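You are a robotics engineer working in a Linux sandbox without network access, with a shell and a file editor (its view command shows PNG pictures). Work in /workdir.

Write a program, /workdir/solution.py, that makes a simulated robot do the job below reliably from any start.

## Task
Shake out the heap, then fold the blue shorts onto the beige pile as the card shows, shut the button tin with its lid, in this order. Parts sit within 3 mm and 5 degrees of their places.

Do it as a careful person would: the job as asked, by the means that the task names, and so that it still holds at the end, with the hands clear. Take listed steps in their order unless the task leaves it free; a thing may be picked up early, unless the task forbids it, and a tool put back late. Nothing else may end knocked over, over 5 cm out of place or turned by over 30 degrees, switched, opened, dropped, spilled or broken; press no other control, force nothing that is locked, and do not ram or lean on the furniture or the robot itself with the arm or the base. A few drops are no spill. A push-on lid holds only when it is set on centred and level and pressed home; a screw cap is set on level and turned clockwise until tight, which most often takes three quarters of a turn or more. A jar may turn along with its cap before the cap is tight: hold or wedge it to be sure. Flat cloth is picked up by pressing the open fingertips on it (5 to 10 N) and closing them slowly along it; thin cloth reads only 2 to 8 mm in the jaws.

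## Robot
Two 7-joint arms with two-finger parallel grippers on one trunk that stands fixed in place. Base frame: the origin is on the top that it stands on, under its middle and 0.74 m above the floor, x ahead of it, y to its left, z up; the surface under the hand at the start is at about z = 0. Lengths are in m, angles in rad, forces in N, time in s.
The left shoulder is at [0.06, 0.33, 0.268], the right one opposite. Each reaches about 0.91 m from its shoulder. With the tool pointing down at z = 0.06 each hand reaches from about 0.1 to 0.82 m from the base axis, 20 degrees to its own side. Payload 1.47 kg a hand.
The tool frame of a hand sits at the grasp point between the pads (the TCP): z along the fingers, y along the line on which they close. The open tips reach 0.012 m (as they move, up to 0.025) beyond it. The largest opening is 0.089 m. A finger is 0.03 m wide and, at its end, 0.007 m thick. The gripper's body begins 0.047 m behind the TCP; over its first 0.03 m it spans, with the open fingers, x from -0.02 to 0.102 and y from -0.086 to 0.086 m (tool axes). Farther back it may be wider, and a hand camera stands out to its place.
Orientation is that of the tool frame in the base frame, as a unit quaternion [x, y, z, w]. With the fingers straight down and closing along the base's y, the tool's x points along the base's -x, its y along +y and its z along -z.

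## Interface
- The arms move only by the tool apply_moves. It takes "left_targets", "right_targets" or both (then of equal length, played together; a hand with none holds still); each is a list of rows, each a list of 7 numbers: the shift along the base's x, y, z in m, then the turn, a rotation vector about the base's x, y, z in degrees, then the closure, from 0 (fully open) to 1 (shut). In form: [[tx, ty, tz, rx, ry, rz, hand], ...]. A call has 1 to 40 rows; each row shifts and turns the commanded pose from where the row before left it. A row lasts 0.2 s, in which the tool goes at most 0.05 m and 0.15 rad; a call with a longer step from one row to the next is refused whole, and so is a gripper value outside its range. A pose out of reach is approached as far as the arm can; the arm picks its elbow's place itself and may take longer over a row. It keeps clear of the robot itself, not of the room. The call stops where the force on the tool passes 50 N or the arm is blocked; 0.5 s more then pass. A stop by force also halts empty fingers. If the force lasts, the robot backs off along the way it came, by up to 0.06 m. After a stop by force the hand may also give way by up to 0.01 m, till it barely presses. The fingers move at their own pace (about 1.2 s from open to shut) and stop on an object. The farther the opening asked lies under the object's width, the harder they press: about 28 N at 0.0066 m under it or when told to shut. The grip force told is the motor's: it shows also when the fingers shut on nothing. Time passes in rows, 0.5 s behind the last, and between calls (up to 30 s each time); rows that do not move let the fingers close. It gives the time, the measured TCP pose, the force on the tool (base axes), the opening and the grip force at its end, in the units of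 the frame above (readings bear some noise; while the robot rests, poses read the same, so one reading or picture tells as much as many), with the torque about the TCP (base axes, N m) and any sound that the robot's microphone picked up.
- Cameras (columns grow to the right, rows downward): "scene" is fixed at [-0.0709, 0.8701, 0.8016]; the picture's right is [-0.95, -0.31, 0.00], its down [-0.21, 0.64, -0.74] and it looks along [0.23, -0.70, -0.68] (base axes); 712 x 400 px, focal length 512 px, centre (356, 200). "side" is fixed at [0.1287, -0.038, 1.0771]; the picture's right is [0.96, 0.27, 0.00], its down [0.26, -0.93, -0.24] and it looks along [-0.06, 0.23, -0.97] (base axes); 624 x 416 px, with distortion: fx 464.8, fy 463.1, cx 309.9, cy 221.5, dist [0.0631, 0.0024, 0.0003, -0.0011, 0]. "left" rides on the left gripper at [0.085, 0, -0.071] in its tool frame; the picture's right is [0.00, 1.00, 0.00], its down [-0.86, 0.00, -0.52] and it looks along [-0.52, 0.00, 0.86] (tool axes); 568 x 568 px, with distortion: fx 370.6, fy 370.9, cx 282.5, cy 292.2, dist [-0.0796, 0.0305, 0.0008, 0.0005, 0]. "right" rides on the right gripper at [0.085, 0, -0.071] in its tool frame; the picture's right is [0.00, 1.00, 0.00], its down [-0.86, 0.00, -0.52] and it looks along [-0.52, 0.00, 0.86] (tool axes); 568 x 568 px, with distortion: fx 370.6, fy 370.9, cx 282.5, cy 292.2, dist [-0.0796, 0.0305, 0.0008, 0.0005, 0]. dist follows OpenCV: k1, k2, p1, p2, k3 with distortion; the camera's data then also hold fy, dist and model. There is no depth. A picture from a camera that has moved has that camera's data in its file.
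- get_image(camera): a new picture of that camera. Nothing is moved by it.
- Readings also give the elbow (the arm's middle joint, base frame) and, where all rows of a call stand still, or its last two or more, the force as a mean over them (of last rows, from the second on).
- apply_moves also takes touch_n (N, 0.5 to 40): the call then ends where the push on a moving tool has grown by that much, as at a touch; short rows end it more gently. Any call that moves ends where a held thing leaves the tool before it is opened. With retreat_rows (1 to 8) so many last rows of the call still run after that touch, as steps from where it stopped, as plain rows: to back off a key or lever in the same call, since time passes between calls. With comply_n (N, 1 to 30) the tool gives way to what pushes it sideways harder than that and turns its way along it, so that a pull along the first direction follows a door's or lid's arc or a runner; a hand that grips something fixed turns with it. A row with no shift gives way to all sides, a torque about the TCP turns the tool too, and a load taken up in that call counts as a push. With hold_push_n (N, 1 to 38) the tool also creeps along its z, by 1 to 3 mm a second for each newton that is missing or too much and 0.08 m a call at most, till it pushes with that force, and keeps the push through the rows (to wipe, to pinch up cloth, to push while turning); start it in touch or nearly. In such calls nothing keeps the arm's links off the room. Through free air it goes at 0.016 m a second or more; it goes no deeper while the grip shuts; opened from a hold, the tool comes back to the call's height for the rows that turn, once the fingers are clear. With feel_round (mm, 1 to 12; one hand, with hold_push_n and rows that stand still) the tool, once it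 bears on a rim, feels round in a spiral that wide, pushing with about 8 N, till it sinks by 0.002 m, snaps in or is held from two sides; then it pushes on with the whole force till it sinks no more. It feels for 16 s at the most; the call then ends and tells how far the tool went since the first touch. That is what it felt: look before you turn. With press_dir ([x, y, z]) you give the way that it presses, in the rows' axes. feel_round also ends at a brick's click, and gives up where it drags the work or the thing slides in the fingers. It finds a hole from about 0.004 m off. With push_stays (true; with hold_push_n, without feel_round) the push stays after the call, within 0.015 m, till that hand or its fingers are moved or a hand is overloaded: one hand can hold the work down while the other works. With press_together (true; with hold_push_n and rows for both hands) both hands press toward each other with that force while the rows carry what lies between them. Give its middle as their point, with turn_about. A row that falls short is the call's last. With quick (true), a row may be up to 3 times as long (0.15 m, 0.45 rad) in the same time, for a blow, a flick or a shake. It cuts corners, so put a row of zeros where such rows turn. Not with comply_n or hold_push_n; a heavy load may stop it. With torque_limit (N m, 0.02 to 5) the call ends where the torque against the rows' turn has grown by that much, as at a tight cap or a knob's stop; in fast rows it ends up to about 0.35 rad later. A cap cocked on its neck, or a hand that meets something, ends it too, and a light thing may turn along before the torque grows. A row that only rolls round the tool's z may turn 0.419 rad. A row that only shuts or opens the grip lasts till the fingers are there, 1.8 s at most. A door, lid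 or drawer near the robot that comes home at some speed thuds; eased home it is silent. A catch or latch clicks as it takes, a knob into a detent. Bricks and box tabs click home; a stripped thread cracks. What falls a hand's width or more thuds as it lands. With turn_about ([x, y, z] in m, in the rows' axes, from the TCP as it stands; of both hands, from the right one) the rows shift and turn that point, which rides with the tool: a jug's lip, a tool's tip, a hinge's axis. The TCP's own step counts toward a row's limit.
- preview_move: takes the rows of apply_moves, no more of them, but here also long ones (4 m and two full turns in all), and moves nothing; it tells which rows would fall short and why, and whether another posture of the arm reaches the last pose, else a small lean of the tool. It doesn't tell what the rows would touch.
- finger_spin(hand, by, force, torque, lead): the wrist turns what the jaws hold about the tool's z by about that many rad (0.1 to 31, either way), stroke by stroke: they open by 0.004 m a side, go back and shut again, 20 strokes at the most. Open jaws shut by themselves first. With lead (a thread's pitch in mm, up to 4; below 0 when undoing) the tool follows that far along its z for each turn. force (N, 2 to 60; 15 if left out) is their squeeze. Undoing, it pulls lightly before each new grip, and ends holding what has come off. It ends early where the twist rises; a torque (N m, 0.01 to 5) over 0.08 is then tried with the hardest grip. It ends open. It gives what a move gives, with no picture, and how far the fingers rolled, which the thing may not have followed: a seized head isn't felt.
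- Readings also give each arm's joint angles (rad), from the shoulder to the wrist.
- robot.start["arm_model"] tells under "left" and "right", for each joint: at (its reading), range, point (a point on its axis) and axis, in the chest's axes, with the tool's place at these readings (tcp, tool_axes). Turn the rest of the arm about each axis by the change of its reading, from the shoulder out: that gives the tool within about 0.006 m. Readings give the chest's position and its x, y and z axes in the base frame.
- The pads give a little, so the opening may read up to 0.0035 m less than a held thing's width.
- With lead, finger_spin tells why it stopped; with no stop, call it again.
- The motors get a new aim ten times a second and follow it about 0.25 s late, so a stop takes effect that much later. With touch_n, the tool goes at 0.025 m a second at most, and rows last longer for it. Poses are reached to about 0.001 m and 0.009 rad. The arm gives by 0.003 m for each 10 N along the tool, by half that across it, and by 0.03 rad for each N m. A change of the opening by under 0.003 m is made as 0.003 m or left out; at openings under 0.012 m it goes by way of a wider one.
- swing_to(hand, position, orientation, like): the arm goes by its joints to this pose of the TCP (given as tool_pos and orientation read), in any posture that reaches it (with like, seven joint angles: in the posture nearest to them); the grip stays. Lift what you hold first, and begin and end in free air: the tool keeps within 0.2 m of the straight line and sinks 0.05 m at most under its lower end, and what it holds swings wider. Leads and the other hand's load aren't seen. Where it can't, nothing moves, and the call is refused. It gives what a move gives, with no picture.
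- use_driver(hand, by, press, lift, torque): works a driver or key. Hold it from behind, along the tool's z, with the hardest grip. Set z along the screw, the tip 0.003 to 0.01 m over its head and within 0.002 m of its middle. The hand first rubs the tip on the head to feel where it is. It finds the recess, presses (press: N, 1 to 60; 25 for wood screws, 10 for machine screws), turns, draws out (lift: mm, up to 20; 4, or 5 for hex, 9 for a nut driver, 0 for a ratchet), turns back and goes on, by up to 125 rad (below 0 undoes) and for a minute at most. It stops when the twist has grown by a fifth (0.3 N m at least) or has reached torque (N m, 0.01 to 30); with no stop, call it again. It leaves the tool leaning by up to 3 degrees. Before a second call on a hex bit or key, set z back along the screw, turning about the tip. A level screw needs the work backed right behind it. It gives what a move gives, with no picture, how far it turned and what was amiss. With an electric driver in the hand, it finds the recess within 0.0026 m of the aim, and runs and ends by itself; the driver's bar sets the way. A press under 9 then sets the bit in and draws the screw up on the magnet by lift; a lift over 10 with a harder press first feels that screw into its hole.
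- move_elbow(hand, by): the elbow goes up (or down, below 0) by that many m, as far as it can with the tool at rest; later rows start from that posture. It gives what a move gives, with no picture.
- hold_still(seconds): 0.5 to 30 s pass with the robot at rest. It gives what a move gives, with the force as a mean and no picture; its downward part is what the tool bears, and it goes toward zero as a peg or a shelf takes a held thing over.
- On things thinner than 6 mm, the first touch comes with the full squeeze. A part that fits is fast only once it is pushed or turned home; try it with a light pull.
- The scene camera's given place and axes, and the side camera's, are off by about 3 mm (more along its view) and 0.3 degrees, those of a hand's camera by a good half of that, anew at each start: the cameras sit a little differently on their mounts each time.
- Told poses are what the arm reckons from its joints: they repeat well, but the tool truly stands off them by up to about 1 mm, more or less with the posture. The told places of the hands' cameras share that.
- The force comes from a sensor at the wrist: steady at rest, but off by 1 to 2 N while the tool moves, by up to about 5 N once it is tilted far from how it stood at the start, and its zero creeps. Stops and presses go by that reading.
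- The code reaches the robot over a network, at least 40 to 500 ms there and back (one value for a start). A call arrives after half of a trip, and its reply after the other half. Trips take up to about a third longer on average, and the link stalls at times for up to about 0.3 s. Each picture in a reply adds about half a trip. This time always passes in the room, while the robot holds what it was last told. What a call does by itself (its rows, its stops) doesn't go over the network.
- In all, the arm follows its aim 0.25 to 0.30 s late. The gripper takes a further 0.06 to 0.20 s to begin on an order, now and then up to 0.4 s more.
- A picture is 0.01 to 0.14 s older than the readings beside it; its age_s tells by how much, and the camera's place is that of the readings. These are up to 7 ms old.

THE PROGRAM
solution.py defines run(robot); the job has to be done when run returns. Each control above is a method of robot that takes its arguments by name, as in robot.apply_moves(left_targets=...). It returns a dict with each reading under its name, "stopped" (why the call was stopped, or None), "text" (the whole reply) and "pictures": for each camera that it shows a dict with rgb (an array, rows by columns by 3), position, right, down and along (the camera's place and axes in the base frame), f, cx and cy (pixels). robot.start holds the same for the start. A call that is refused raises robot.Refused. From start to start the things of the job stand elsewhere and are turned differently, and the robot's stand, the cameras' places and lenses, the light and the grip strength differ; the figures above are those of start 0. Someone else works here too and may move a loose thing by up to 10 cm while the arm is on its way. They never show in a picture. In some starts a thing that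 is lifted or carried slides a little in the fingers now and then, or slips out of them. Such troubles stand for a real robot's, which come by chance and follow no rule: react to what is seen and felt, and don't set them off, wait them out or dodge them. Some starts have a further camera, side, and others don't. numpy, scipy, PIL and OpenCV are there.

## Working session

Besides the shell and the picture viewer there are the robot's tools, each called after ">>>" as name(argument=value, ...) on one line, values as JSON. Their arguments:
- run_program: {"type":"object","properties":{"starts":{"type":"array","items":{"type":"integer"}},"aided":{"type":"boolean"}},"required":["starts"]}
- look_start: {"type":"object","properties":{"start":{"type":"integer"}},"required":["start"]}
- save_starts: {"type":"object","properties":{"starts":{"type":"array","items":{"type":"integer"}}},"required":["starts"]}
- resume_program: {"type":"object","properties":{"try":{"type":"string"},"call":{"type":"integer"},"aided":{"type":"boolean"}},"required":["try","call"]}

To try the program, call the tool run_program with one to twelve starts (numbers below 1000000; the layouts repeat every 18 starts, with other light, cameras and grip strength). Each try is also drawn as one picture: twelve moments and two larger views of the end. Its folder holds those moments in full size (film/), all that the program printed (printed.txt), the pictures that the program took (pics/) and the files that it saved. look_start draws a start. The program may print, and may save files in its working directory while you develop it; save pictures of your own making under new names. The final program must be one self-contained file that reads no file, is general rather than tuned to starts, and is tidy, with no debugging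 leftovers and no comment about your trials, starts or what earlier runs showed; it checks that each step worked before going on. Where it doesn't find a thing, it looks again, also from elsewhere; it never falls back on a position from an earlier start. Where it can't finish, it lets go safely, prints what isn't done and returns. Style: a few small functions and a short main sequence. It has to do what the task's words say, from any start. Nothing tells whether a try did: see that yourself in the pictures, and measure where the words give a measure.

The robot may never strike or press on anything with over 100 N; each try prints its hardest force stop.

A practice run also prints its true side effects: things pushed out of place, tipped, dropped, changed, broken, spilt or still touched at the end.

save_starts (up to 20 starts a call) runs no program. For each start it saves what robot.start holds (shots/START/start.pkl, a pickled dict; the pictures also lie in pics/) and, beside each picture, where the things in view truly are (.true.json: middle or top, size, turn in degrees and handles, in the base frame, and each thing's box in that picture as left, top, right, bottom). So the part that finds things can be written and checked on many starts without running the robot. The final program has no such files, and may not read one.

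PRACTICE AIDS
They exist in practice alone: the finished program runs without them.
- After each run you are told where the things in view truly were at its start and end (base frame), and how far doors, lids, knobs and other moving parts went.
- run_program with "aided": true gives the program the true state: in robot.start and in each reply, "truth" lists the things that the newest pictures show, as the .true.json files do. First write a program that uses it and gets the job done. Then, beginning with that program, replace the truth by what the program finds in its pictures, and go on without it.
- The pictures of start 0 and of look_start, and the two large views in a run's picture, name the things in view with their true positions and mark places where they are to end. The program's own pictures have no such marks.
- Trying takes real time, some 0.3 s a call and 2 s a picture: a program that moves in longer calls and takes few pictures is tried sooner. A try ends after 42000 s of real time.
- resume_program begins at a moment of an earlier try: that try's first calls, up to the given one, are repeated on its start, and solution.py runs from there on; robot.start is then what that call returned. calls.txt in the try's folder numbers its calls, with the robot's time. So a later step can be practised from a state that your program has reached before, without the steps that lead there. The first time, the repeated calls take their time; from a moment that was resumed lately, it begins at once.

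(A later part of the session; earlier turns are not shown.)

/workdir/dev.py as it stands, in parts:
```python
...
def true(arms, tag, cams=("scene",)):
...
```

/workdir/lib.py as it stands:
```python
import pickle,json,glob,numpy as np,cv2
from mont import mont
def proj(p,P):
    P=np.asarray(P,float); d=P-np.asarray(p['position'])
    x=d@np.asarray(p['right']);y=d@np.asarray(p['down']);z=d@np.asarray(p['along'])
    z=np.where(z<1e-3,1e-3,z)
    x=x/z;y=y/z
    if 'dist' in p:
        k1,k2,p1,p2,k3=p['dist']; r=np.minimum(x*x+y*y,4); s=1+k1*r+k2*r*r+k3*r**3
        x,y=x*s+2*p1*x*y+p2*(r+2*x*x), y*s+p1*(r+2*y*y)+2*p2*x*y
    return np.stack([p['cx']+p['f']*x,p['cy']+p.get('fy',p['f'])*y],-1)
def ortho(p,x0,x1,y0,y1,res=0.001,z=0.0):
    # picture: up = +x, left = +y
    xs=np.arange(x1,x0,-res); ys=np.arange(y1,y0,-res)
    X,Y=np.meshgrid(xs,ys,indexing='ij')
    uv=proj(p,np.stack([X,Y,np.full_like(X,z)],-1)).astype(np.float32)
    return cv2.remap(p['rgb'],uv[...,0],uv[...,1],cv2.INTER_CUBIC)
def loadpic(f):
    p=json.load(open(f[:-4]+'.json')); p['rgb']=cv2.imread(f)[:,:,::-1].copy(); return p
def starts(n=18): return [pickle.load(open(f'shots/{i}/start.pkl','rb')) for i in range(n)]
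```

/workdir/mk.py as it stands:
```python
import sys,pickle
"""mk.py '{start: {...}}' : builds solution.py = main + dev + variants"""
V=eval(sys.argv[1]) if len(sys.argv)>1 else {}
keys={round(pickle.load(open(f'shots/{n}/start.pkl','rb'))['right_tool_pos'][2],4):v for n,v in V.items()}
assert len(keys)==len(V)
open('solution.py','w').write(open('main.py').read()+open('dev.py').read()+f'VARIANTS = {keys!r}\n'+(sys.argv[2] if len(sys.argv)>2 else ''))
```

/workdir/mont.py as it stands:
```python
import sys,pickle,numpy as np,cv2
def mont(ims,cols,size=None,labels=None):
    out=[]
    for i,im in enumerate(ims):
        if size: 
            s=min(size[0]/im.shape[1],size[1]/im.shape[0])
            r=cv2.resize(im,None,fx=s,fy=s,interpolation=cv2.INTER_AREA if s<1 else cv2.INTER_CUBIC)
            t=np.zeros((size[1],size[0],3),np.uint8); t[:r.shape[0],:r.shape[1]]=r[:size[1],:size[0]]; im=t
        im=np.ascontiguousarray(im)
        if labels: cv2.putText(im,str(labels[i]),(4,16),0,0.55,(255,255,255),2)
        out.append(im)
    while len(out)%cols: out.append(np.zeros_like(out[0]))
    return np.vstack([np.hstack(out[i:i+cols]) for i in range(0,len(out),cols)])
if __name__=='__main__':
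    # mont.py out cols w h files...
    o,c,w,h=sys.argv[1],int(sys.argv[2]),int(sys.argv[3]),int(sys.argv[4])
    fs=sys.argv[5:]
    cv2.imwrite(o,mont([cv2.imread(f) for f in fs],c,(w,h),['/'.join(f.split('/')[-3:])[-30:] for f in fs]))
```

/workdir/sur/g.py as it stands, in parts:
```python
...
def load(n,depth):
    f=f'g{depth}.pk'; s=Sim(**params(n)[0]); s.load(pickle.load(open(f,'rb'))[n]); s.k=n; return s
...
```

View /workdir/v/a.png

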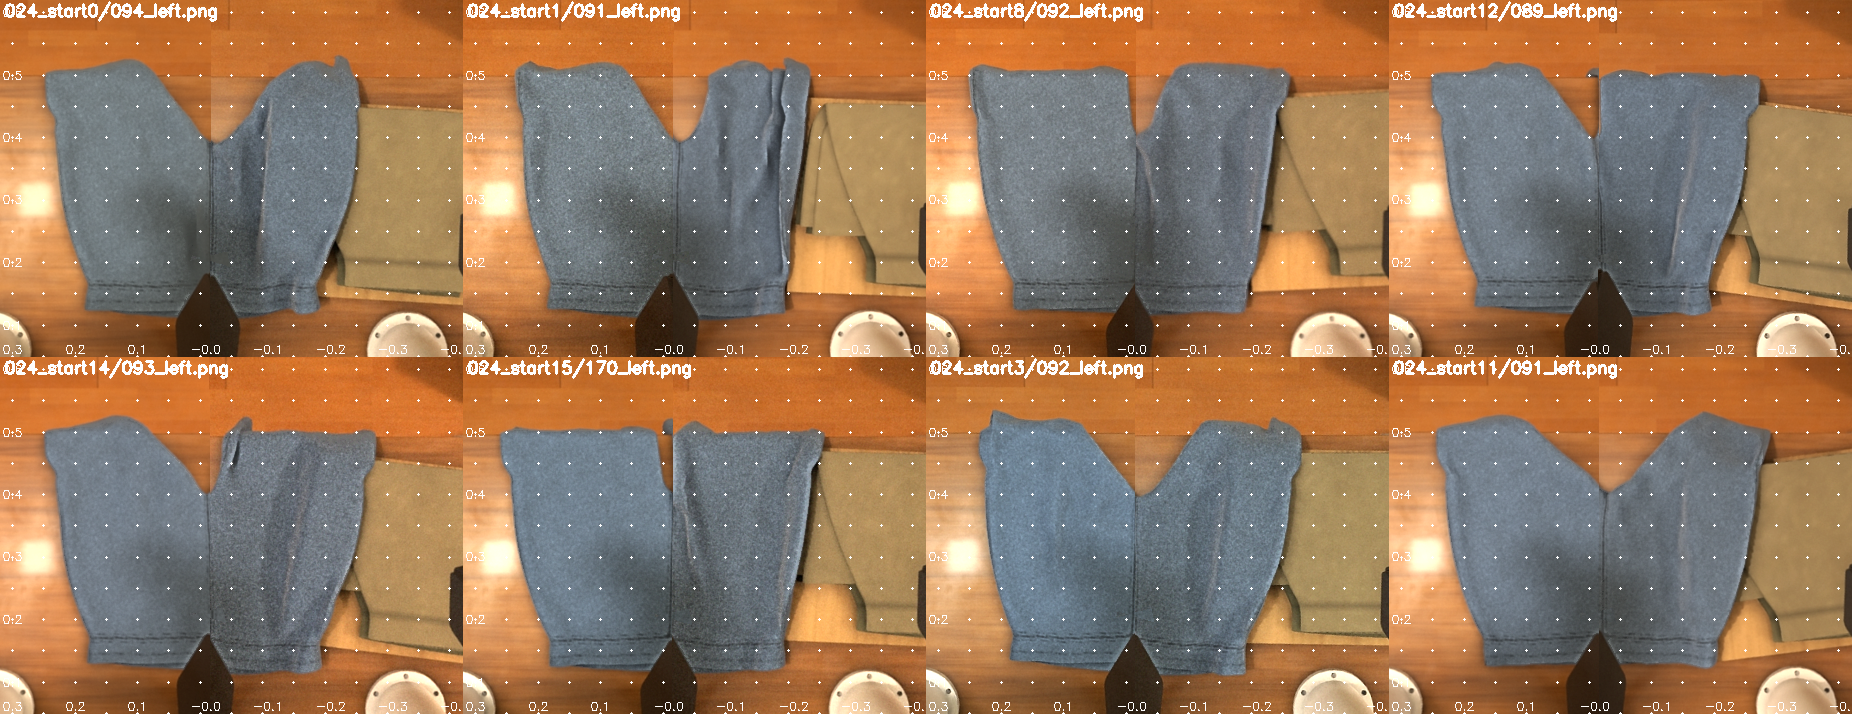

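```bash
cd /workdir; python3 - <<'E'
import cv2,numpy as np,json
from lib import *
t=json.load(open('shots/0/pics/000_scene.true.json'))
t=t if isinstance(t,list) else t.get('things',t)
for x in t: 
    if 'card' in x['name'] or 'folded' in x['name'] or 'blue' in x['name']: print(x)
ims=[]
for s in (0,3,8,12):
    f=f'shots/{s}/pics/000_scene.png'; im=cv2.imread(f)
    t=json.load(open(f[:-4]+'.true.json')); t=t if isinstance(t,list) else t.get('things',t)
    b=[x['box'] for x in t if 'card' in x['name']]
    if not b: continue
    l,tp,r,bt=map(int,b[0]); c=im[max(tp-5,0):bt+5,max(l-5,0):r+5]
    ims.append(cv2.resize(cv2.rotate(c,cv2.ROTATE_180),(900,640),interpolation=cv2.INTER_CUBIC))
cv2.imwrite('v/a.png',mont(ims,2,None,['']*len(ims)))
E
ls v start0 | head -60
```

```text
{'name': 'blue shorts', 'centre': [0.283, 0.048, 0.029], 'corners': [[0.189, -0.01, 0.029], [0.385, -0.102, 0.038], [0.335, 0.183, 0.011], [0.184, 0.184, 0.003]], 'top_z': 0.088, 'own_corners': [[0.33, 0.019, 0.001], [0.309, 0.113, 0.001], [0.295, 0.149, 0.036], [0.327, 0.046, 0.003]], 'lies_open': 0.2, 'neck': [0.265, 0.134, 0.042], 'box': [275, 137, 353, 245]}
start0:
pics

v:
a.png
b.png
card.png
sc0.png
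sc9.png
side.pngTraceback (most recent call last):
  File "<stdin>", line 15, in <module>
  File "/workdir/mont.py", line 13, in mont
    return np.vstack([np.hstack(out[i:i+cols]) for i in range(0,len(out),cols)])
           ~~~~~~~~~^^^^^^^^^^^^^^^^^^^^^^^^^^^^^^^^^^^^^^^^^^^^^^^^^^^^^^^^^^^^
    return _nx.concatenate(arrs, 0, dtype=dtype, casting=casting)
           ~~~~~~~~~~~~~~~^^^^^^^^^^^^^^^^^^^^^^^^^^^^^^^^^^^^^^^
ValueError: need at least one array to concatenate
```

View /workdir/v/a.png

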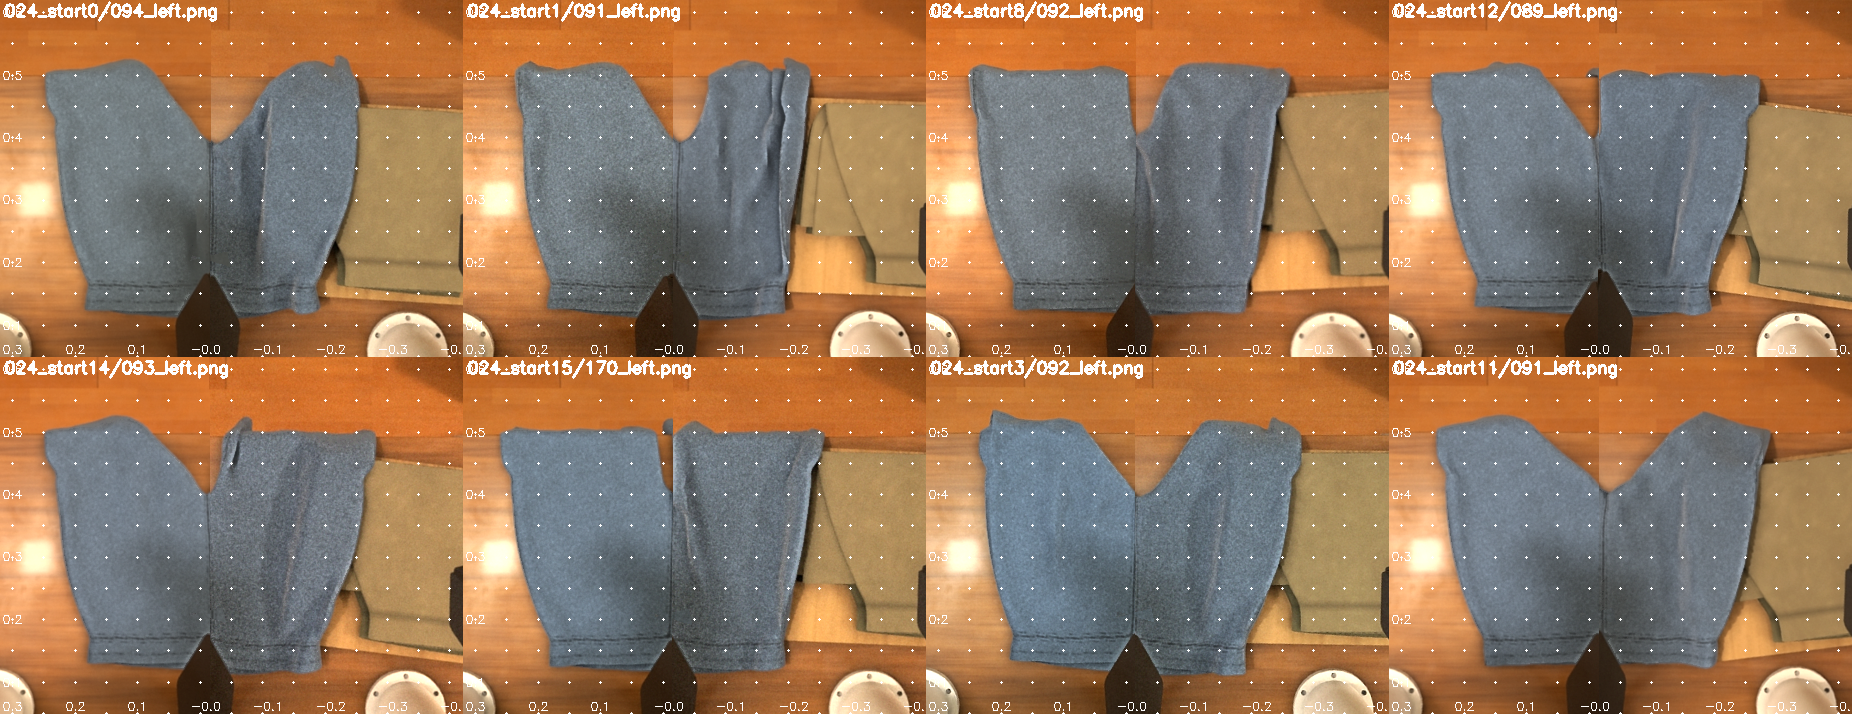

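```bash
cd /workdir; wc -l main.py dev.py mk.py; cat main.py
```

```text
  792 main.py
  143 dev.py
    6 mk.py
  941 total
"""Shakes out the blue shorts, folds them onto the pile and shuts the button tin."""
from collections import namedtuple

import cv2
import numpy as np
from scipy import ndimage
from scipy.spatial.transform import Rotation as Rot

HANDS = ("left", "right")
SIDE = {"left": 1, "right": -1}
OTHER = {"left": "right", "right": "left"}
SHOULDER = {h: np.array([0.06, 0.33 * s, 0.268]) for h, s in SIDE.items()}
FULL = 0.089
TIPS = 0.024
TABLE_EDGE, WAIST_X, MIDDLE_Y = 0.485, 0.118, -0.015
PILE_TOP, BOARD_TOP = 0.04, 0.01
HANG_AT, HANG_TOP = np.array([0.35, 0.05]), 0.84
VIEW_TURNS = (100, 75, 50)
# The way of one leg over the other, as shares of its width and of each hand's rise.
SWEEP, SWEEP_RISE = ((0.06, 0.45), (0.25, 0.85), (0.5, 1), (0.85, 0.25), (1, 0)), {"left": 0.11, "right": 0.17}

# Outlines as (down from the waist, out from the centre line).
HALF = np.array([[0, 0], [0, 0.185], [0.04, 0.185], [0.15, 0.228], [0.28, 0.258], [0.465, 0.29], [0.465, 0.07], [0.28, 0]])
FOLDED = np.array([[0, 0], [0, 0.19], [0.04, 0.19], [0.075, 0.205], [0.075, 0.30], [0.24, 0.29], [0.27, 0.278], [0.27, 0]])
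PILE_BOX = np.array([[-0.003, -0.002], [0.274, 0.308]])
BOARD = np.array([[-0.02, -0.01], [-0.02, 0.335], [0.285, 0.335], [0.285, -0.01]])

CELL = 0.002
GX, GY = np.meshgrid(np.arange(0.0, 0.62, CELL), np.arange(-0.66, 0.66, CELL), indexing="ij")
GRID = np.stack([GX, GY], -1)

P = dict(angle=-3, nip=0.006, short=0.012, high=0.016, low=0.014, brush=0.055, fold=0.264, skew=0.016, bite=0.016, gap=0.055, lean=15, force=8, redo=False)

# Where and how the fingertips close on lying cloth.
Grip = namedtuple("Grip", "at yaw gap lean", defaults=(np.zeros(2),))
# Round things, with the mix of red, green and blue in which they stand out from what lies round them.
Disc = namedtuple("Disc", "name radius top mix least")
LID, TIN = Disc("lid", 0.0275, 0.025, (-1, 2, 0), 0.75), Disc("tin", 0.024, 0.036, (1, -2, 1), 0.38)
SHUT = LID._replace(top=0.04)


class Trouble(Exception):
    """A step did not work."""


def note(*args, **more):
    pass


# ---------------------------------------------------------------- geometry

def unit(v):
    return np.asarray(v, float) / (np.linalg.norm(v) + 1e-12)


def heading(deg):
    return np.array([np.cos(np.radians(deg)), np.sin(np.radians(deg))])


def bearing(v):
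    return np.degrees(np.arctan2(v[1], v[0]))


class Frame:
    """Axes on the table: the first points down the garment from its waist, the second to the left."""

    def __init__(self, origin, angle):
        self.origin, self.angle = np.asarray(origin, float), angle
        self.axes = np.array([heading(angle), heading(angle + 90)])

    def at(self, down, out):
        return self.origin + np.array([down, out]) @ self.axes

    def local(self, points):
        return (points - self.origin) @ self.axes.T

    def mask(self, outline):
        cells = (self.origin + outline @ self.axes - GRID[0, 0]) / CELL
        return cv2.fillPoly(np.zeros(GX.shape, np.uint8), [np.round(cells[:, ::-1]).astype(np.int32)], 1) > 0


# ---------------------------------------------------------------- arms

def attitude(hand, state):
    """Tool orientation for a state (x, y, z, yaw, lean x, lean y, opening), leaned further if out of reach."""
    upright = Rot.from_euler("z", state[3], degrees=True) * Rot.from_quat([1, 0, 0, 0])
    arm = state[:3] - SHOULDER[hand]

    def leaned(extra):
        lean = np.radians(state[4:6] + extra * unit(arm[:2]))
        return Rot.from_rotvec([lean[1], -lean[0], 0]) * upright

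    def span(extra):
        along = leaned(extra).apply([0, 0, 1])
        back = arm - 0.247 * along
        axial = back @ along
        return np.hypot(axial, np.sqrt(max(back @ back - axial ** 2, 0)) - 0.076)

    extra = 0.0
    while span(extra) > 0.625 and extra < 110:
        extra += 1.0
    while extra <= 0 and span(extra) < 0.135 and extra > -45:
        extra -= 1.0
    return leaned(extra)


class Arms:
    """Both hands, moved along straight lines between states."""

    def __init__(self, robot):
        self.robot, self.now = robot, robot.start
        self.state, self.sent, self.pile = {}, {}, None

    def tcp(self, hand):
        return np.array(self.now[hand + "_tool_pos"], float)

    def width(self, hand):
        return self.now[hand + "_gripper_width"]

    def holds(self, hand):
        return self.state[hand][6] == 0 and self.width(hand) > 0.0005

    def picture(self, camera):
        return self.robot.get_image(camera=camera)["pictures"][camera]

    def sync(self, hand):
        self.state[hand][:3] = self.tcp(hand)
        self.sent[hand] = (self.tcp(hand), Rot.from_quat(self.now[hand + "_orientation"]))

    def swing(self, hand, at, yaw, lean, gap):
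        """Go to a state by the joints, into a posture with the elbow over the arm."""
        if self.tcp(hand)[2] < 0.18:
            self.move({hand: dict(z=0.2)})
        state = np.array([*at, yaw, *lean, gap], float)
        azimuth = bearing(state[:2] - SHOULDER[hand][:2])
        first, last = (np.radians([-azimuth, yaw - azimuth]) * SIDE[hand]).tolist()
        try:
            self.now = self.robot.swing_to(hand=hand, position=state[:3].tolist(), like=[first, -0.6, 0, 2.5, 0, 1.0, last],
                                           orientation=attitude(hand, state).as_quat().tolist())
        except self.robot.Refused:
            return self.move({hand: dict(at=state)}, speed=0.08)
        self.state[hand] = state
        self.sync(hand)

    def goal(self, hand, at=(), z=None, up=0.0, yaw=None, lean=None, gap=None):
        s = self.state[hand].copy()
        s[:len(at)] = at
        for part, value in ((2, z), (3, yaw), (slice(4, 6), lean), (6, gap)):
            if value is not None:
                s[part] = value
        s[2] += up
        return s

    def rows(self, goals, speed, count):
        """Rows that take the hands from their states to these goals together."""
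        turn = 0.14 if speed <= 0.05 else 0.3
        while True:
            rows, ends = {h: [] for h in goals}, {}
            for h, goal in goals.items():
                pos, rot = self.sent[h]
                off = (attitude(h, self.state[h]).inv() * rot).as_rotvec()
                for share in np.arange(1, count + 1) / count:
                    s = self.state[h] + (goal - self.state[h]) * share
                    r = attitude(h, s) * Rot.from_rotvec(off * (1 - share))
                    rows[h].append([*(s[:3] - pos), *(r * rot.inv()).as_rotvec(degrees=True), np.clip(1 - s[6] / FULL, 0, 1)])
                    pos, rot = s[:3], r
                ends[h] = (pos, rot)
            steps = np.concatenate(list(rows.values()))
            over = max(np.linalg.norm(steps[:, :3], axis=1).max() / speed,
                       np.radians(np.linalg.norm(steps[:, 3:6], axis=1).max()) / turn)
            if over <= 1 or count > 200:
                self.state.update(goals)
                self.sent.update(ends)
                return rows
            count = max(count + 1, int(count * min(over, 2)))

    def move(self, *legs, speed=0.045, **options):
        """Each leg maps hands to changes (at, z, up, yaw, lean, gap) and may set speed or rows. True if all was done."""
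        hands = [h for h in HANDS if any(h in leg for leg in legs)]
        rows = {h: [] for h in hands}
        for leg in legs:
            goals = {h: self.goal(h, **leg.get(h, {})) for h in hands}
            if leg.get("speed", speed) > 0.05:
                options["quick"] = True
            for h, more in self.rows(goals, leg.get("speed", speed), leg.get("rows", 1)).items():
                rows[h] += more
        for first in range(0, len(rows[hands[0]]), 40):
            targets = {h + "_targets": np.array(rows[h][first:first + 40]).tolist() for h in hands}
            self.now = self.robot.apply_moves(**targets, **options)
            if self.now["stopped"]:
                break
        short = max(np.linalg.norm(self.tcp(h) - self.sent[h][0]) for h in hands) > 0.008
        note("move", arms=self, hands=hands)
        if short or self.now["stopped"] or "hold_push_n" in options:
            for h in hands:
                self.sync(h)
        return not (short or self.now["stopped"])

    def carry(self, holders, *legs, **options):
        """A move after which these hands must still hold cloth."""
        done = self.move(*legs, **options)
        if not all(self.holds(h) for h in holders):
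            raise Trouble("the cloth is not in the fingers")
        return done


def overhead(hand, x, y, height=0.5):
    """Goal at which the hand's camera looks straight down on (x, y)."""
    yaw = bearing(np.array([x, y]) - SHOULDER[hand][:2]) * 0.5
    return dict(at=[*(np.array([x, y]) - 0.036 * heading(yaw)), height - 0.105], yaw=yaw, lean=31 * heading(yaw), gap=FULL)


def sideways(hand, target, back, z, turn=90, lean=40):
    """Goal at which the open hand points in at target from its own side, with its camera underneath."""
    yaw = turn * SIDE[hand]
    return dict(at=[*(target[:2] + back * heading(yaw)), z], yaw=yaw, lean=-lean * heading(yaw), gap=FULL)


def viewpoint(hand, turn=VIEW_TURNS[0]):
    return sideways(hand, HANG_AT, 0.22, 0.14, turn, 50)


def tips_at(hand, place, z, yaw, lean=(0, 0), **more):
    """Goal that has the ends of the fingers at this place and height."""
    along = attitude(hand, np.array([*place, z + TIPS, yaw, *lean])).apply([0, 0, 1])
    return dict(at=np.array([*place, z]) - TIPS * along, yaw=yaw, lean=lean, **more)


def shake(hands, times, depth=0.09):
    return [{**{h: dict(up=s * depth) for h in hands}, "speed": 0.14} for _ in range(times) for s in (-1, 0, 1, 0)]


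# ---------------------------------------------------------------- pictures

def project(pic, points):
    d = np.asarray(points, float) - pic["position"]
    depth = np.maximum(d @ pic["along"], 1e-3)
    x, y = d @ pic["right"] / depth, d @ pic["down"] / depth
    k1, k2, p1, p2, k3 = pic.get("dist", np.zeros(5))
    r = np.minimum(x * x + y * y, 2.0)
    s = 1 + k1 * r + k2 * r * r + k3 * r ** 3
    x, y = x * s + 2 * p1 * x * y + p2 * (r + 2 * x * x), y * s + p1 * (r + 2 * y * y) + 2 * p2 * x * y
    return np.stack([pic["cx"] + pic["f"] * x, pic["cy"] + pic.get("fy", pic["f"]) * y], -1)


def sample(pic, image, points):
    uv = project(pic, points).astype(np.float32)
    return cv2.remap(image, uv[..., 0], uv[..., 1], cv2.INTER_LINEAR)


def unhidden(pic):
    """Pixels of a hand's picture that its open fingers leave free."""
    rows, cols = np.indices(pic["rgb"].shape[:2])
    x, y = (cols - pic["cx"]) / pic["f"], (rows - pic["cy"]) / pic["f"]
    return (((abs(x) < 0.34) | (y < 0.12)) & (y < 0.68)).astype(np.float32)


def blue(pic, least):
    rgb = cv2.GaussianBlur(pic["rgb"].astype(np.float32), (0, 0), 0.8)
    tint = (rgb[..., 2] - rgb[..., 0]) / (rgb[..., 2] + rgb[..., 0] + 10)
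    return ((tint > least) & (rgb.min(2) < 215) & ((tint > 0) | (rgb.max(2) < 150))).astype(np.float32)


def largest(mask):
    labels, count = ndimage.label(mask)
    return labels == 1 + np.argmax(np.bincount(labels.ravel())[1:]) if count else mask


def plane(z):
    return np.dstack([GX, GY, np.broadcast_to(z, GX.shape)])


def find_pile(pic):
    """The pile's frame, with the origin at the right end of its waistband."""
    rgb = cv2.GaussianBlur(sample(pic, pic["rgb"], plane(PILE_TOP)).astype(np.float32), (0, 0), 0.8) + 5
    r, g, b = np.log(rgb).transpose(2, 0, 1)
    olive = (g - r > -0.29) & (g - r < -0.06) & (b - g < -0.27) & (r > 4) & (r < 5.5)
    core = largest(ndimage.binary_erosion(olive, iterations=15))
    if not core.any():
        return None
    alike = (abs(g - r - np.median((g - r)[core])) < 0.055) & (abs(r - np.median(r[core]) + 0.1) < 0.28)
    mask = ndimage.binary_fill_holes(largest(ndimage.binary_opening(alike, iterations=3)))
    rim = GRID[mask & ~ndimage.binary_erosion(mask)]

    def on_edges(angle):
        reach = Frame([0, 0], angle).local(rim) * [1, -1]
        return np.exp(-((reach - np.percentile(reach, 94, axis=0)) / 0.002) ** 2).sum()

    turned = Frame([0, 0], max(np.arange(-30, 30, 0.25), key=on_edges))
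    down, out = turned.local(rim).T
    far, right = np.percentile(down, 94) + CELL / 2, np.percentile(out, 6) - CELL / 2
    if not (0.24 < far - np.percentile(down, 5) < 0.31 and 0.24 < np.percentile(out, 99) - right < 0.36):
        return None
    return Frame(turned.at(far - FOLDED[:, 0].max(), right), turned.angle)


def ground(pile):
    """Height of what cloth would lie on, over the grid."""
    return np.maximum(BOARD_TOP * pile.mask(BOARD), PILE_TOP * pile.mask(FOLDED))


def cloth_map(pics, pile, thickness=0.005):
    """Where the shorts lie; each cell is taken from the nearest camera that sees it."""
    points = plane(ndimage.gaussian_filter(ground(pile), 5) + thickness)
    cloth, nearest = np.zeros(GX.shape, bool), np.full(GX.shape, np.inf)
    for pic in pics:
        far = np.linalg.norm(GRID - pic["position"][:2], axis=2)
        better = (sample(pic, unhidden(pic), points) > 0.5) & (far < nearest)
        cloth[better], nearest[better] = sample(pic, blue(pic, -0.05), points)[better] > 0.5, far[better]
    cloth &= np.hypot(GX, GY) > 0.09
    return ndimage.binary_fill_holes(largest(ndimage.binary_opening(cloth, iterations=2)))


def lower_edge(pic, empty):
    """Height below which the camera sees no hanging cloth, over the grid; empty is the same view without it."""
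    eye = np.asarray(pic["position"])
    bearings = bearing(HANG_AT - eye[:2]) + np.arange(-28, 28, 0.25)
    slopes = np.arange(0.03, -0.5, -0.004)
    rays = np.stack(np.broadcast_arrays(*heading(bearings), slopes[:, None]), -1)
    now, before = (np.log(sample(pic, cv2.GaussianBlur(p["rgb"].astype(np.float32), (0, 0), 1.2), eye + rays) + 8) for p in (pic, empty))
    change = now - before
    change -= np.median(change[-30:], axis=(0, 1))
    cloth = (change[..., 2] - change[..., 0] > 0.3) | (change[..., 0] < -0.65)
    labels = ndimage.label(ndimage.binary_opening(cloth, iterations=2))[0]
    hanging = (labels > 0) & np.isin(labels, labels[slopes > -0.12]) & (np.bincount(labels.ravel())[labels] > 100)
    edge = np.where(hanging, slopes[:, None], 0.5).min(0)
    towards = (np.degrees(np.arctan2(GY - eye[1], GX - eye[0])) - bearings[0] + 90) % 360 - 90 + bearings[0]
    return eye[2] + np.linalg.norm(GRID - eye[:2], axis=2) * np.interp(towards, bearings, edge, 0.5, 0.5)


def lowest_tip(pics, empties):
    """The lowest end of the hanging cloth, from views round it."""
    bottom = ndimage.gaussian_filter(np.max([lower_edge(*pair) for pair in zip(pics, empties)], axis=0), 1.5)
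    bottom[np.linalg.norm(GRID - HANG_AT, axis=2) > 0.15] = 1
    low = np.unravel_index(bottom.argmin(), bottom.shape)
    eye = np.asarray(pics[1]["position"])
    slope = (bottom - eye[2]) / (np.linalg.norm(GRID - eye[:2], axis=2) + 1e-3)
    labels = ndimage.label((slope < slope[low] + 0.025) & (np.linalg.norm(GRID - GRID[low], axis=2) < 0.05))[0]
< truncated lines 344-489 >
...0.5 * length)

    def pair(z_giver, z_taker):
        return {h: dict(at=[HANG_AT[0], HANG_AT[1] + SIDE[h] * apart / 2, z], yaw=90 * SIDE[h], lean=[0, -35 * SIDE[h]])
                for h, z in ((giver, z_giver), (taker, z_taker))}

    arms.carry([taker], pair(0.5, 0.5), pair(0.35, 0.35 + 0.6 * length), {giver: dict(gap=FULL)},
               {giver: sideways(giver, HANG_AT, 0.26, 0.3)}, speed=0.07)
    return taker


def lay_open(arms, length):
    """Shake the shorts by both hands, swing their lower edge in and draw them out on the table."""

    def pair(x, z, **more):
        return {**{h: dict(at=[x, MIDDLE_Y + SIDE[h] * 0.43 * length, z], yaw=90 * SIDE[h], lean=[0, 0]) for h in HANDS}, **more}

    arms.carry(HANDS, pair(0.33, 0.62, speed=0.07), *shake(HANDS, 3))
    note("spread", arms=arms)
    arms.carry(HANDS, pair(0.18, 0.535, rows=4), pair(0.18, 0.495), pair(0.19, 0.455), pair(0.22, 0.42),
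               pair(0.38, 0.29), pair(0.54, 0.15), pair(0.595, 0.07), speed=0.05)
    note("laid held", arms=arms)


def open_shorts(cloth):
    """Frame of the shorts if they lie open."""
    points = GRID[cloth]
    right, left = (points[np.argmax(points @ [-1, 0.75 * side])] for side in (-1, 1))
    shorts = Frame((left + right) / 2, bearing(left - right) - 90)
    fit = overlap(cloth, shorts, np.vstack([HALF, HALF[::-1] * [1, -1]]), 0.26)
    good = fit > 0.85 and abs(shorts.angle) < 25
    good = note("open", cloth=cloth, frame=shorts, fit=fit, waist=np.linalg.norm(left - right), good=good) or good
    return shorts if good else None


def shake_out(arms, pile, holder):
    """Go from lowest tip to lowest tip until the hands have both outer hem corners and the shorts come to lie open."""
    length, ready = 0.56, False
    for _ in range(12):
        length = take_lowest(arms, holder, length)
        if not (ready and length > 0.6):
            holder, length, ready = hand_over(arms, holder, length), 0.68, True
            continue
        lay_open(arms, length)
        arms.carry(["right"], {"left": dict(gap=FULL)}, {"left": dict(up=0.2), "speed": 0.07})
        cloth = survey(arms, pile, MIDDLE_Y, hands=["left"])
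        shorts = open_shorts(cloth)
        if shorts:
            return shorts
        note("again", arms=arms)
        arms.carry(["right"], {"left": sideways("left", HANG_AT, 0.26, 0.3), "right": dict(at=[0.5, -0.22, 0.3])}, speed=0.07)
        holder, length, ready = "right", 0.68, False
    raise Trouble("the shorts do not come open")


def draw_in(arms, pile, shorts):
    """Press the open shorts at the waist and slide them in, square, until most of the legs lie on the table."""
    beside = shorts.local(pile.at(0.05, BOARD[:, 1].max() + 0.03))[1]
    spots = {"left": (0.04, 0.125), "right": (0.04, np.clip(beside, -0.09, -0.05))}

    def tips(hand, frame, z):
        return tips_at(hand, frame.at(*spots[hand]), z, frame.angle + 70 * SIDE[hand], gap=0.02)

    for h in HANDS:
        arms.move({h: dict(gap=FULL)})
        arms.swing(h, **tips(h, shorts, 0.15))
        arms.move({h: tips(h, shorts, 0.008)})
        arms.move({h: {}, "rows": 4}, hold_push_n=6, push_stays=True)
    note("pressed", arms=arms)
    target = Frame([WAIST_X, np.clip(shorts.origin[1], MIDDLE_Y - 0.01, MIDDLE_Y + 0.01)], P["angle"])
    arms.move({h: tips(h, target, arms.tcp(h)[2] - TIPS) for h in HANDS}, speed=0.012, hold_push_n=6)
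    arms.move({h: dict(up=0.08) for h in HANDS})


def take_seam(arms, pile, shorts, cloth, downs):
    """Pinch and lift the right side seam; a hand that loses it looks again and takes a little more."""
    spots, empty = {}, HANDS
    for more in (0.0, 0.01, 0.02):
        for h in empty:
            if more:
                arms.move({h: overhead(h, *spots[h], 0.32)}, speed=0.08)
                cloth = cloth_map([arms.picture(h)], pile)
            spots[h] = shorts.at(downs[h], edge_at(shorts.local(GRID[cloth]), downs[h], -1) + P["nip"] + more / 2)
        pinch(arms, pile, {h: Grip(spots[h], shorts.angle, 0.04 + more) for h in empty})
        note("nipped", arms=arms, more=more)
        arms.move({h: dict(up=0.06) for h in empty})
        note("seam lifted", arms=arms)
        empty = [h for h in HANDS if not arms.holds(h)]
        if not empty:
            return {h: shorts.local(spots[h]) for h in HANDS}
    raise Trouble("the side seam does not stay in the fingers")


def fold_legs(arms, pile):
    """Lay the right half on the left one by its side seam, held taut, and brush the seam over."""
    cloth = survey(arms, pile, MIDDLE_Y)
    shorts = open_shorts(cloth)
    if not shorts:
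        raise Trouble("the shorts do not lie open")
    far = shorts.local(pile.at(PILE_BOX[1, 0], 0.22))[0]
    downs = {"left": 0.025, "right": min(far - 0.018, 0.335)}
    ends = {h: np.array([down, edge_at(shorts.local(GRID[cloth]), down, 1) - 0.026 - P["short"]]) for h, down in downs.items()}
    taut = np.linalg.norm(ends["left"] - ends["right"]) - 0.005
    starts = take_seam(arms, pile, shorts, cloth, downs)
    note("seam taken", arms=arms, downs=downs, ends=ends)

    def swept(share, rise):
        tips = {h: np.array([*((1 - share) * starts[h] + share * ends[h]),
                             (PILE_TOP + 0.012) * (1 - share) + P["high"] * share + rise * SWEEP_RISE[h]]) for h in HANDS}
        tips["right"][0] = tips["left"][0] + np.sqrt(taut ** 2 - ((tips["right"] - tips["left"])[1:] ** 2).sum())
        leans = {"left": [-10 * share, -20 * min(1, 2 - 2 * share)], "right": [0, 0]}
        return {h: tips_at(h, shorts.at(*tips[h][:2]), tips[h][2], shorts.angle, leans[h]) for h in HANDS}

    def brush(out, z, lean):
        return {h: tips_at(h, shorts.at(*(ends[h] + [0, out])), z + 0.02 * np.radians(lean), shorts.angle, [0, lean]) for h in HANDS}

    arms.carry(HANDS, *[swept(*stage) for stage in SWEEP], speed=0.04)
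    note("leg held", arms=arms)
    arms.move({h: dict(gap=0.025) for h in HANDS})
    note("opened", arms=arms)
    arms.move(brush(0.02, P["low"], 8), brush(P["brush"], P["low"], 15), speed=0.012)
    note("brushed", arms=arms)
    arms.move(brush(P["brush"], 0.1, 15))


def doubled_shorts(cloth):
    """Frame of the doubled shorts, with the origin at the waist end of their fold."""
    points = GRID[cloth]
    corner = points[np.argmax(points @ [-1, -1])]
    rough = Frame(corner, 0).local(points)
    downs = np.arange(0.04, 0.23, 0.02)
    slope, offset = np.polyfit(downs, [edge_at(rough, down, -1) for down in downs], 1)
    shorts = Frame(corner + [0, offset], np.degrees(np.arctan(slope)))
    local = shorts.local(points)
    shorts = Frame(shorts.at(np.percentile(local[(local[:, 1] > 0.02) & (local[:, 1] < 0.17), 0], 1), 0), shorts.angle)
    fit = overlap(cloth, shorts, HALF, 0.3)
    note("doubled", cloth=cloth, frame=shorts, fit=fit)
    if fit < 0.75:
        raise Trouble("the legs do not lie on each other")
    return shorts


def take_fold_line(arms, pile):
    """Pinch both ends of the fold line, the left one where the lower leg shows beside the upper."""
    cloth = survey(arms, pile, MIDDLE_Y + 0.12)
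    shorts = doubled_shorts(cloth)
    local = shorts.local(GRID[cloth])
    hip, crotch, along = P["fold"] + P["skew"], P["fold"], np.arange(-0.04, 0.05, 0.01)
    slope, seam = np.polyfit(along, [edge_at(local, hip + d, 1) for d in along], 1)
    yaw = shorts.angle + np.degrees(np.arctan(slope)) + 90
    grips = {"left": Grip(shorts.at(hip, seam - P["bite"]), yaw, P["gap"], -P["lean"] * heading(yaw)),
             "right": Grip(shorts.at(crotch, edge_at(local, crotch - 0.025, -1) + 0.016), shorts.angle - 90, P["gap"])}
    pinch(arms, pile, grips, thickness=0.01, force=P["force"])
    note("hip taken", arms=arms, at=grips["left"].at, slope=slope, seam=seam)
    return shorts, {h: shorts.local(g.at) - [g.gap / 2 - 0.005, 0] for h, g in grips.items()}


def fold_onto_pile(arms, pile, shorts, spots):
    """Lift the doubled shorts by their fold line and draw them out on the pile, waistband on top."""

    def pair(frame, back, z, lean=0.0, wider=0.0, **more):
        return {**{h: tips_at(h, frame.at(spots[h][0] - back, spots[h][1] + wider * (h == "left")), z, frame.angle + 90 * SIDE[h],
                              -lean * frame.axes[0]) for h in HANDS}, **more}

    arms.carry(HANDS, pair(shorts, 0.02, 0.18), pair(shorts, 0.05, 0.38))
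    before = arms.tcp("left")
    arms.carry(HANDS, pair(shorts, 0.05, 0.38, wider=0.04), touch_n=3)
    spots["left"][1] += (arms.tcp("left") - before)[:2] @ shorts.axes[1] - 0.006
    note("stretched", arms=arms, spots=spots)
    target, reach = Frame(pile.at(0, 0.005), pile.angle), np.mean([spot[0] for spot in spots.values()])

    def over(down, height, **more):
        return pair(target, reach - down, PILE_TOP + height, 30, **more)

    arms.carry(HANDS, pair(shorts, 0.05, 0.38), *shake(HANDS, 2, 0.06), over(0.1, reach + 0.08, speed=0.05), {"rows": 2})
    note("over pile", arms=arms)
    arms.carry(HANDS, over(-0.015, reach + 0.03, rows=5), {"rows": 2}, over(0.03, reach - 0.035), over(reach - 0.04, 0.07, speed=0.03),
               over(reach, 0.028, speed=0.02), speed=0.05)
    note("on pile", arms=arms)
    arms.move({h: dict(gap=0.05) for h in HANDS}, over(reach + 0.005, 0.045, speed=0.02), over(reach + 0.03, 0.16))


def check_fold(arms, pile):
    """Look whether the shorts cover the pile to its edges and stick out nowhere."""
    arms.move({"right": overhead("right", *pile.at(0.15, 0.15), 0.55), "left": overhead("left", 0.36, 0.15)}, speed=0.08)
    pic = arms.picture("right")
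    cloth = largest(ndimage.binary_opening(sample(pic, blue(pic, -0.05), plane(PILE_TOP + 0.01)) > 0.5, iterations=2))
    local = pile.local(GRID[cloth]) if cloth.any() else np.zeros((1, 2))
    off = np.array([local.min(0), local.max(0)]) - PILE_BOX
    fit = overlap(cloth, pile, FOLDED, 1)
    note("done", arms=arms, pile=pile, off=off, fit=fit)
    if P["redo"] and (max(abs(off).max(), abs(off[1] - off[0]).max()) > 0.022 or fit < 0.85):
        raise Trouble("the shorts do not lie neatly on the pile")


def regain(arms, pile):
    """Get the shorts into one hand, from wherever they are; tells which."""
    holders = [h for h in HANDS if arms.holds(h)]
    if len(holders) == 2:
        return hand_over(arms, min(HANDS, key=lambda h: arms.tcp(h)[2]), 0.2)
    arms.move({h: dict(gap=FULL) for h in HANDS if h not in holders}, {h: dict(z=max(arms.tcp(h)[2], 0.25)) for h in HANDS})
    return holders[0] if holders else take_heap(arms, pile)


def fold_shorts(arms):
    pile = arms.pile = arms.pile or locate_pile(arms)
    draw_in(arms, pile, shake_out(arms, pile, regain(arms, pile)))
    fold_legs(arms, pile)
    fold_onto_pile(arms, pile, *take_fold_line(arms, pile))
    check_fold(arms, pile)


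# ---------------------------------------------------------------- tin

def look_for(arms, disc, spot, height, yaw, reach):
    """Look down with the left hand, the spot a little ahead of what the fingers may hold."""
    goal = dict(at=[*(spot - 0.07 * heading(yaw)), height - 0.105], yaw=yaw, lean=31 * heading(yaw))
    arms.move({"left": goal}, speed=0.07)
    return find_disc(arms.picture("left"), disc, spot, reach)


def locate_disc(arms, disc):
    """Middle of a round thing, from two opposite views, in which the camera's errors cancel."""
    for x, y, yaw in ((0.30, 0.40, 70), (0.30, 0.54, -70), (0.36, 0.47, 0)):
        spot = look_for(arms, disc, np.array([x, y]), 0.42, yaw, 0.2)
        if spot is not None:
            first, second = (look_for(arms, disc, spot, 0.25, yaw, 0.05) for yaw in (-80, 100))
            if first is not None and second is not None and np.linalg.norm(first - second) < 0.015:
                return (first + second) / 2
    raise Trouble(f"the {disc.name} is not seen")


def lower_on(arms, spot, end):
    """Lower the upright left hand over a spot until it touches; tells how high it is then."""
    arms.move({"left": dict(z=max(arms.tcp("left")[2], 0.08))}, {"left": dict(at=[*spot, 0.08], yaw=30, lean=[0, 0])})
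    arms.move({"left": dict(z=end)}, touch_n=3)
    return arms.tcp("left")[2]


def feel_top(arms, spot):
    arms.move({"left": dict(z=max(arms.tcp("left")[2], 0.09))}, {"left": dict(gap=0.02)})
    return lower_on(arms, spot, 0.03) - TIPS


def take_lid(arms, lid):
    top = feel_top(arms, lid)
    note("lid top", arms=arms, top=top, at=lid)
    if not 0.012 < top < 0.031:
        raise Trouble("the lid is not where it was seen")
    arms.move({"left": dict(up=0.015)})
    arms.move({"left": dict(gap=0.075)}, {"left": dict(z=top + 0.008)}, {"left": dict(gap=0.0)})
    if abs(arms.width("left") - 2 * LID.radius) > 0.004:
        arms.move({"left": dict(gap=0.075)})
        raise Trouble("the lid is not in the fingers")


def shut_tin(arms):
    let_go(arms)
    tin, lid = locate_disc(arms, TIN), locate_disc(arms, LID)
    take_lid(arms, lid)
    seated = abs(lower_on(arms, tin, 0.04) - SHUT.top - 0.0085) < 0.0023 and arms.holds("left")
    note("lid set", arms=arms, at=tin)
    if not seated:
        lower_on(arms, lid, 0.022)
    arms.move({"left": dict(gap=0.075)})
    if not seated:
        raise Trouble("the lid does not go over the tin")
    feel_top(arms, tin)
    arms.move({"left": {}, "rows": 5}, hold_push_n=25)
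    top = arms.tcp("left")[2] - TIPS
    note("lid pressed", arms=arms, top=top, at=tin)
    arms.move({"left": dict(z=0.12)})
    if abs(top - SHUT.top) > 0.004 or look_for(arms, SHUT, tin, 0.3, 30, 0.008) is None:
        raise Trouble("the lid does not sit on the tin")


# ---------------------------------------------------------------- job

def let_go(arms):
    """Set down on the free middle of the table whatever the hands hold, and lift them clear."""
    for h in HANDS:
        if arms.holds(h):
            arms.move({h: dict(z=max(arms.tcp(h)[2], 0.2))}, {h: dict(at=[0.33, 0.12 + 0.13 * SIDE[h], 0.2], lean=[0, 0])}, {h: dict(z=0.07)})
            arms.move({h: dict(z=0.025)}, touch_n=3)
        arms.move({h: dict(gap=FULL)}, {h: dict(z=max(arms.tcp(h)[2], 0.25))})


def attempt(arms, step, times, until):
    """Do a step, and again where its checks fail, while there is time; tells what is amiss in the end."""
    for _ in range(times):
        try:
            return step(arms)
        except (Trouble, arms.robot.Refused) as trouble:
            amiss = str(trouble)
            note("trouble", arms=arms, what=trouble)
        if arms.now["time"] > until:
            break
    return amiss


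def run(robot):
    arms = Arms(robot)
    arms.swing("right", **overhead("right", 0.36, -0.36, 0.465))
    arms.swing("left", **overhead("left", 0.32, 0.2))
    for step, job, until in ((fold_shorts, "fold the shorts onto the pile", 900), (shut_tin, "shut the tin", 1400)):
        amiss = attempt(arms, step, 8, until)
        let_go(arms)
        if amiss:
            print(f"Not done: {job} ({amiss}).")
```

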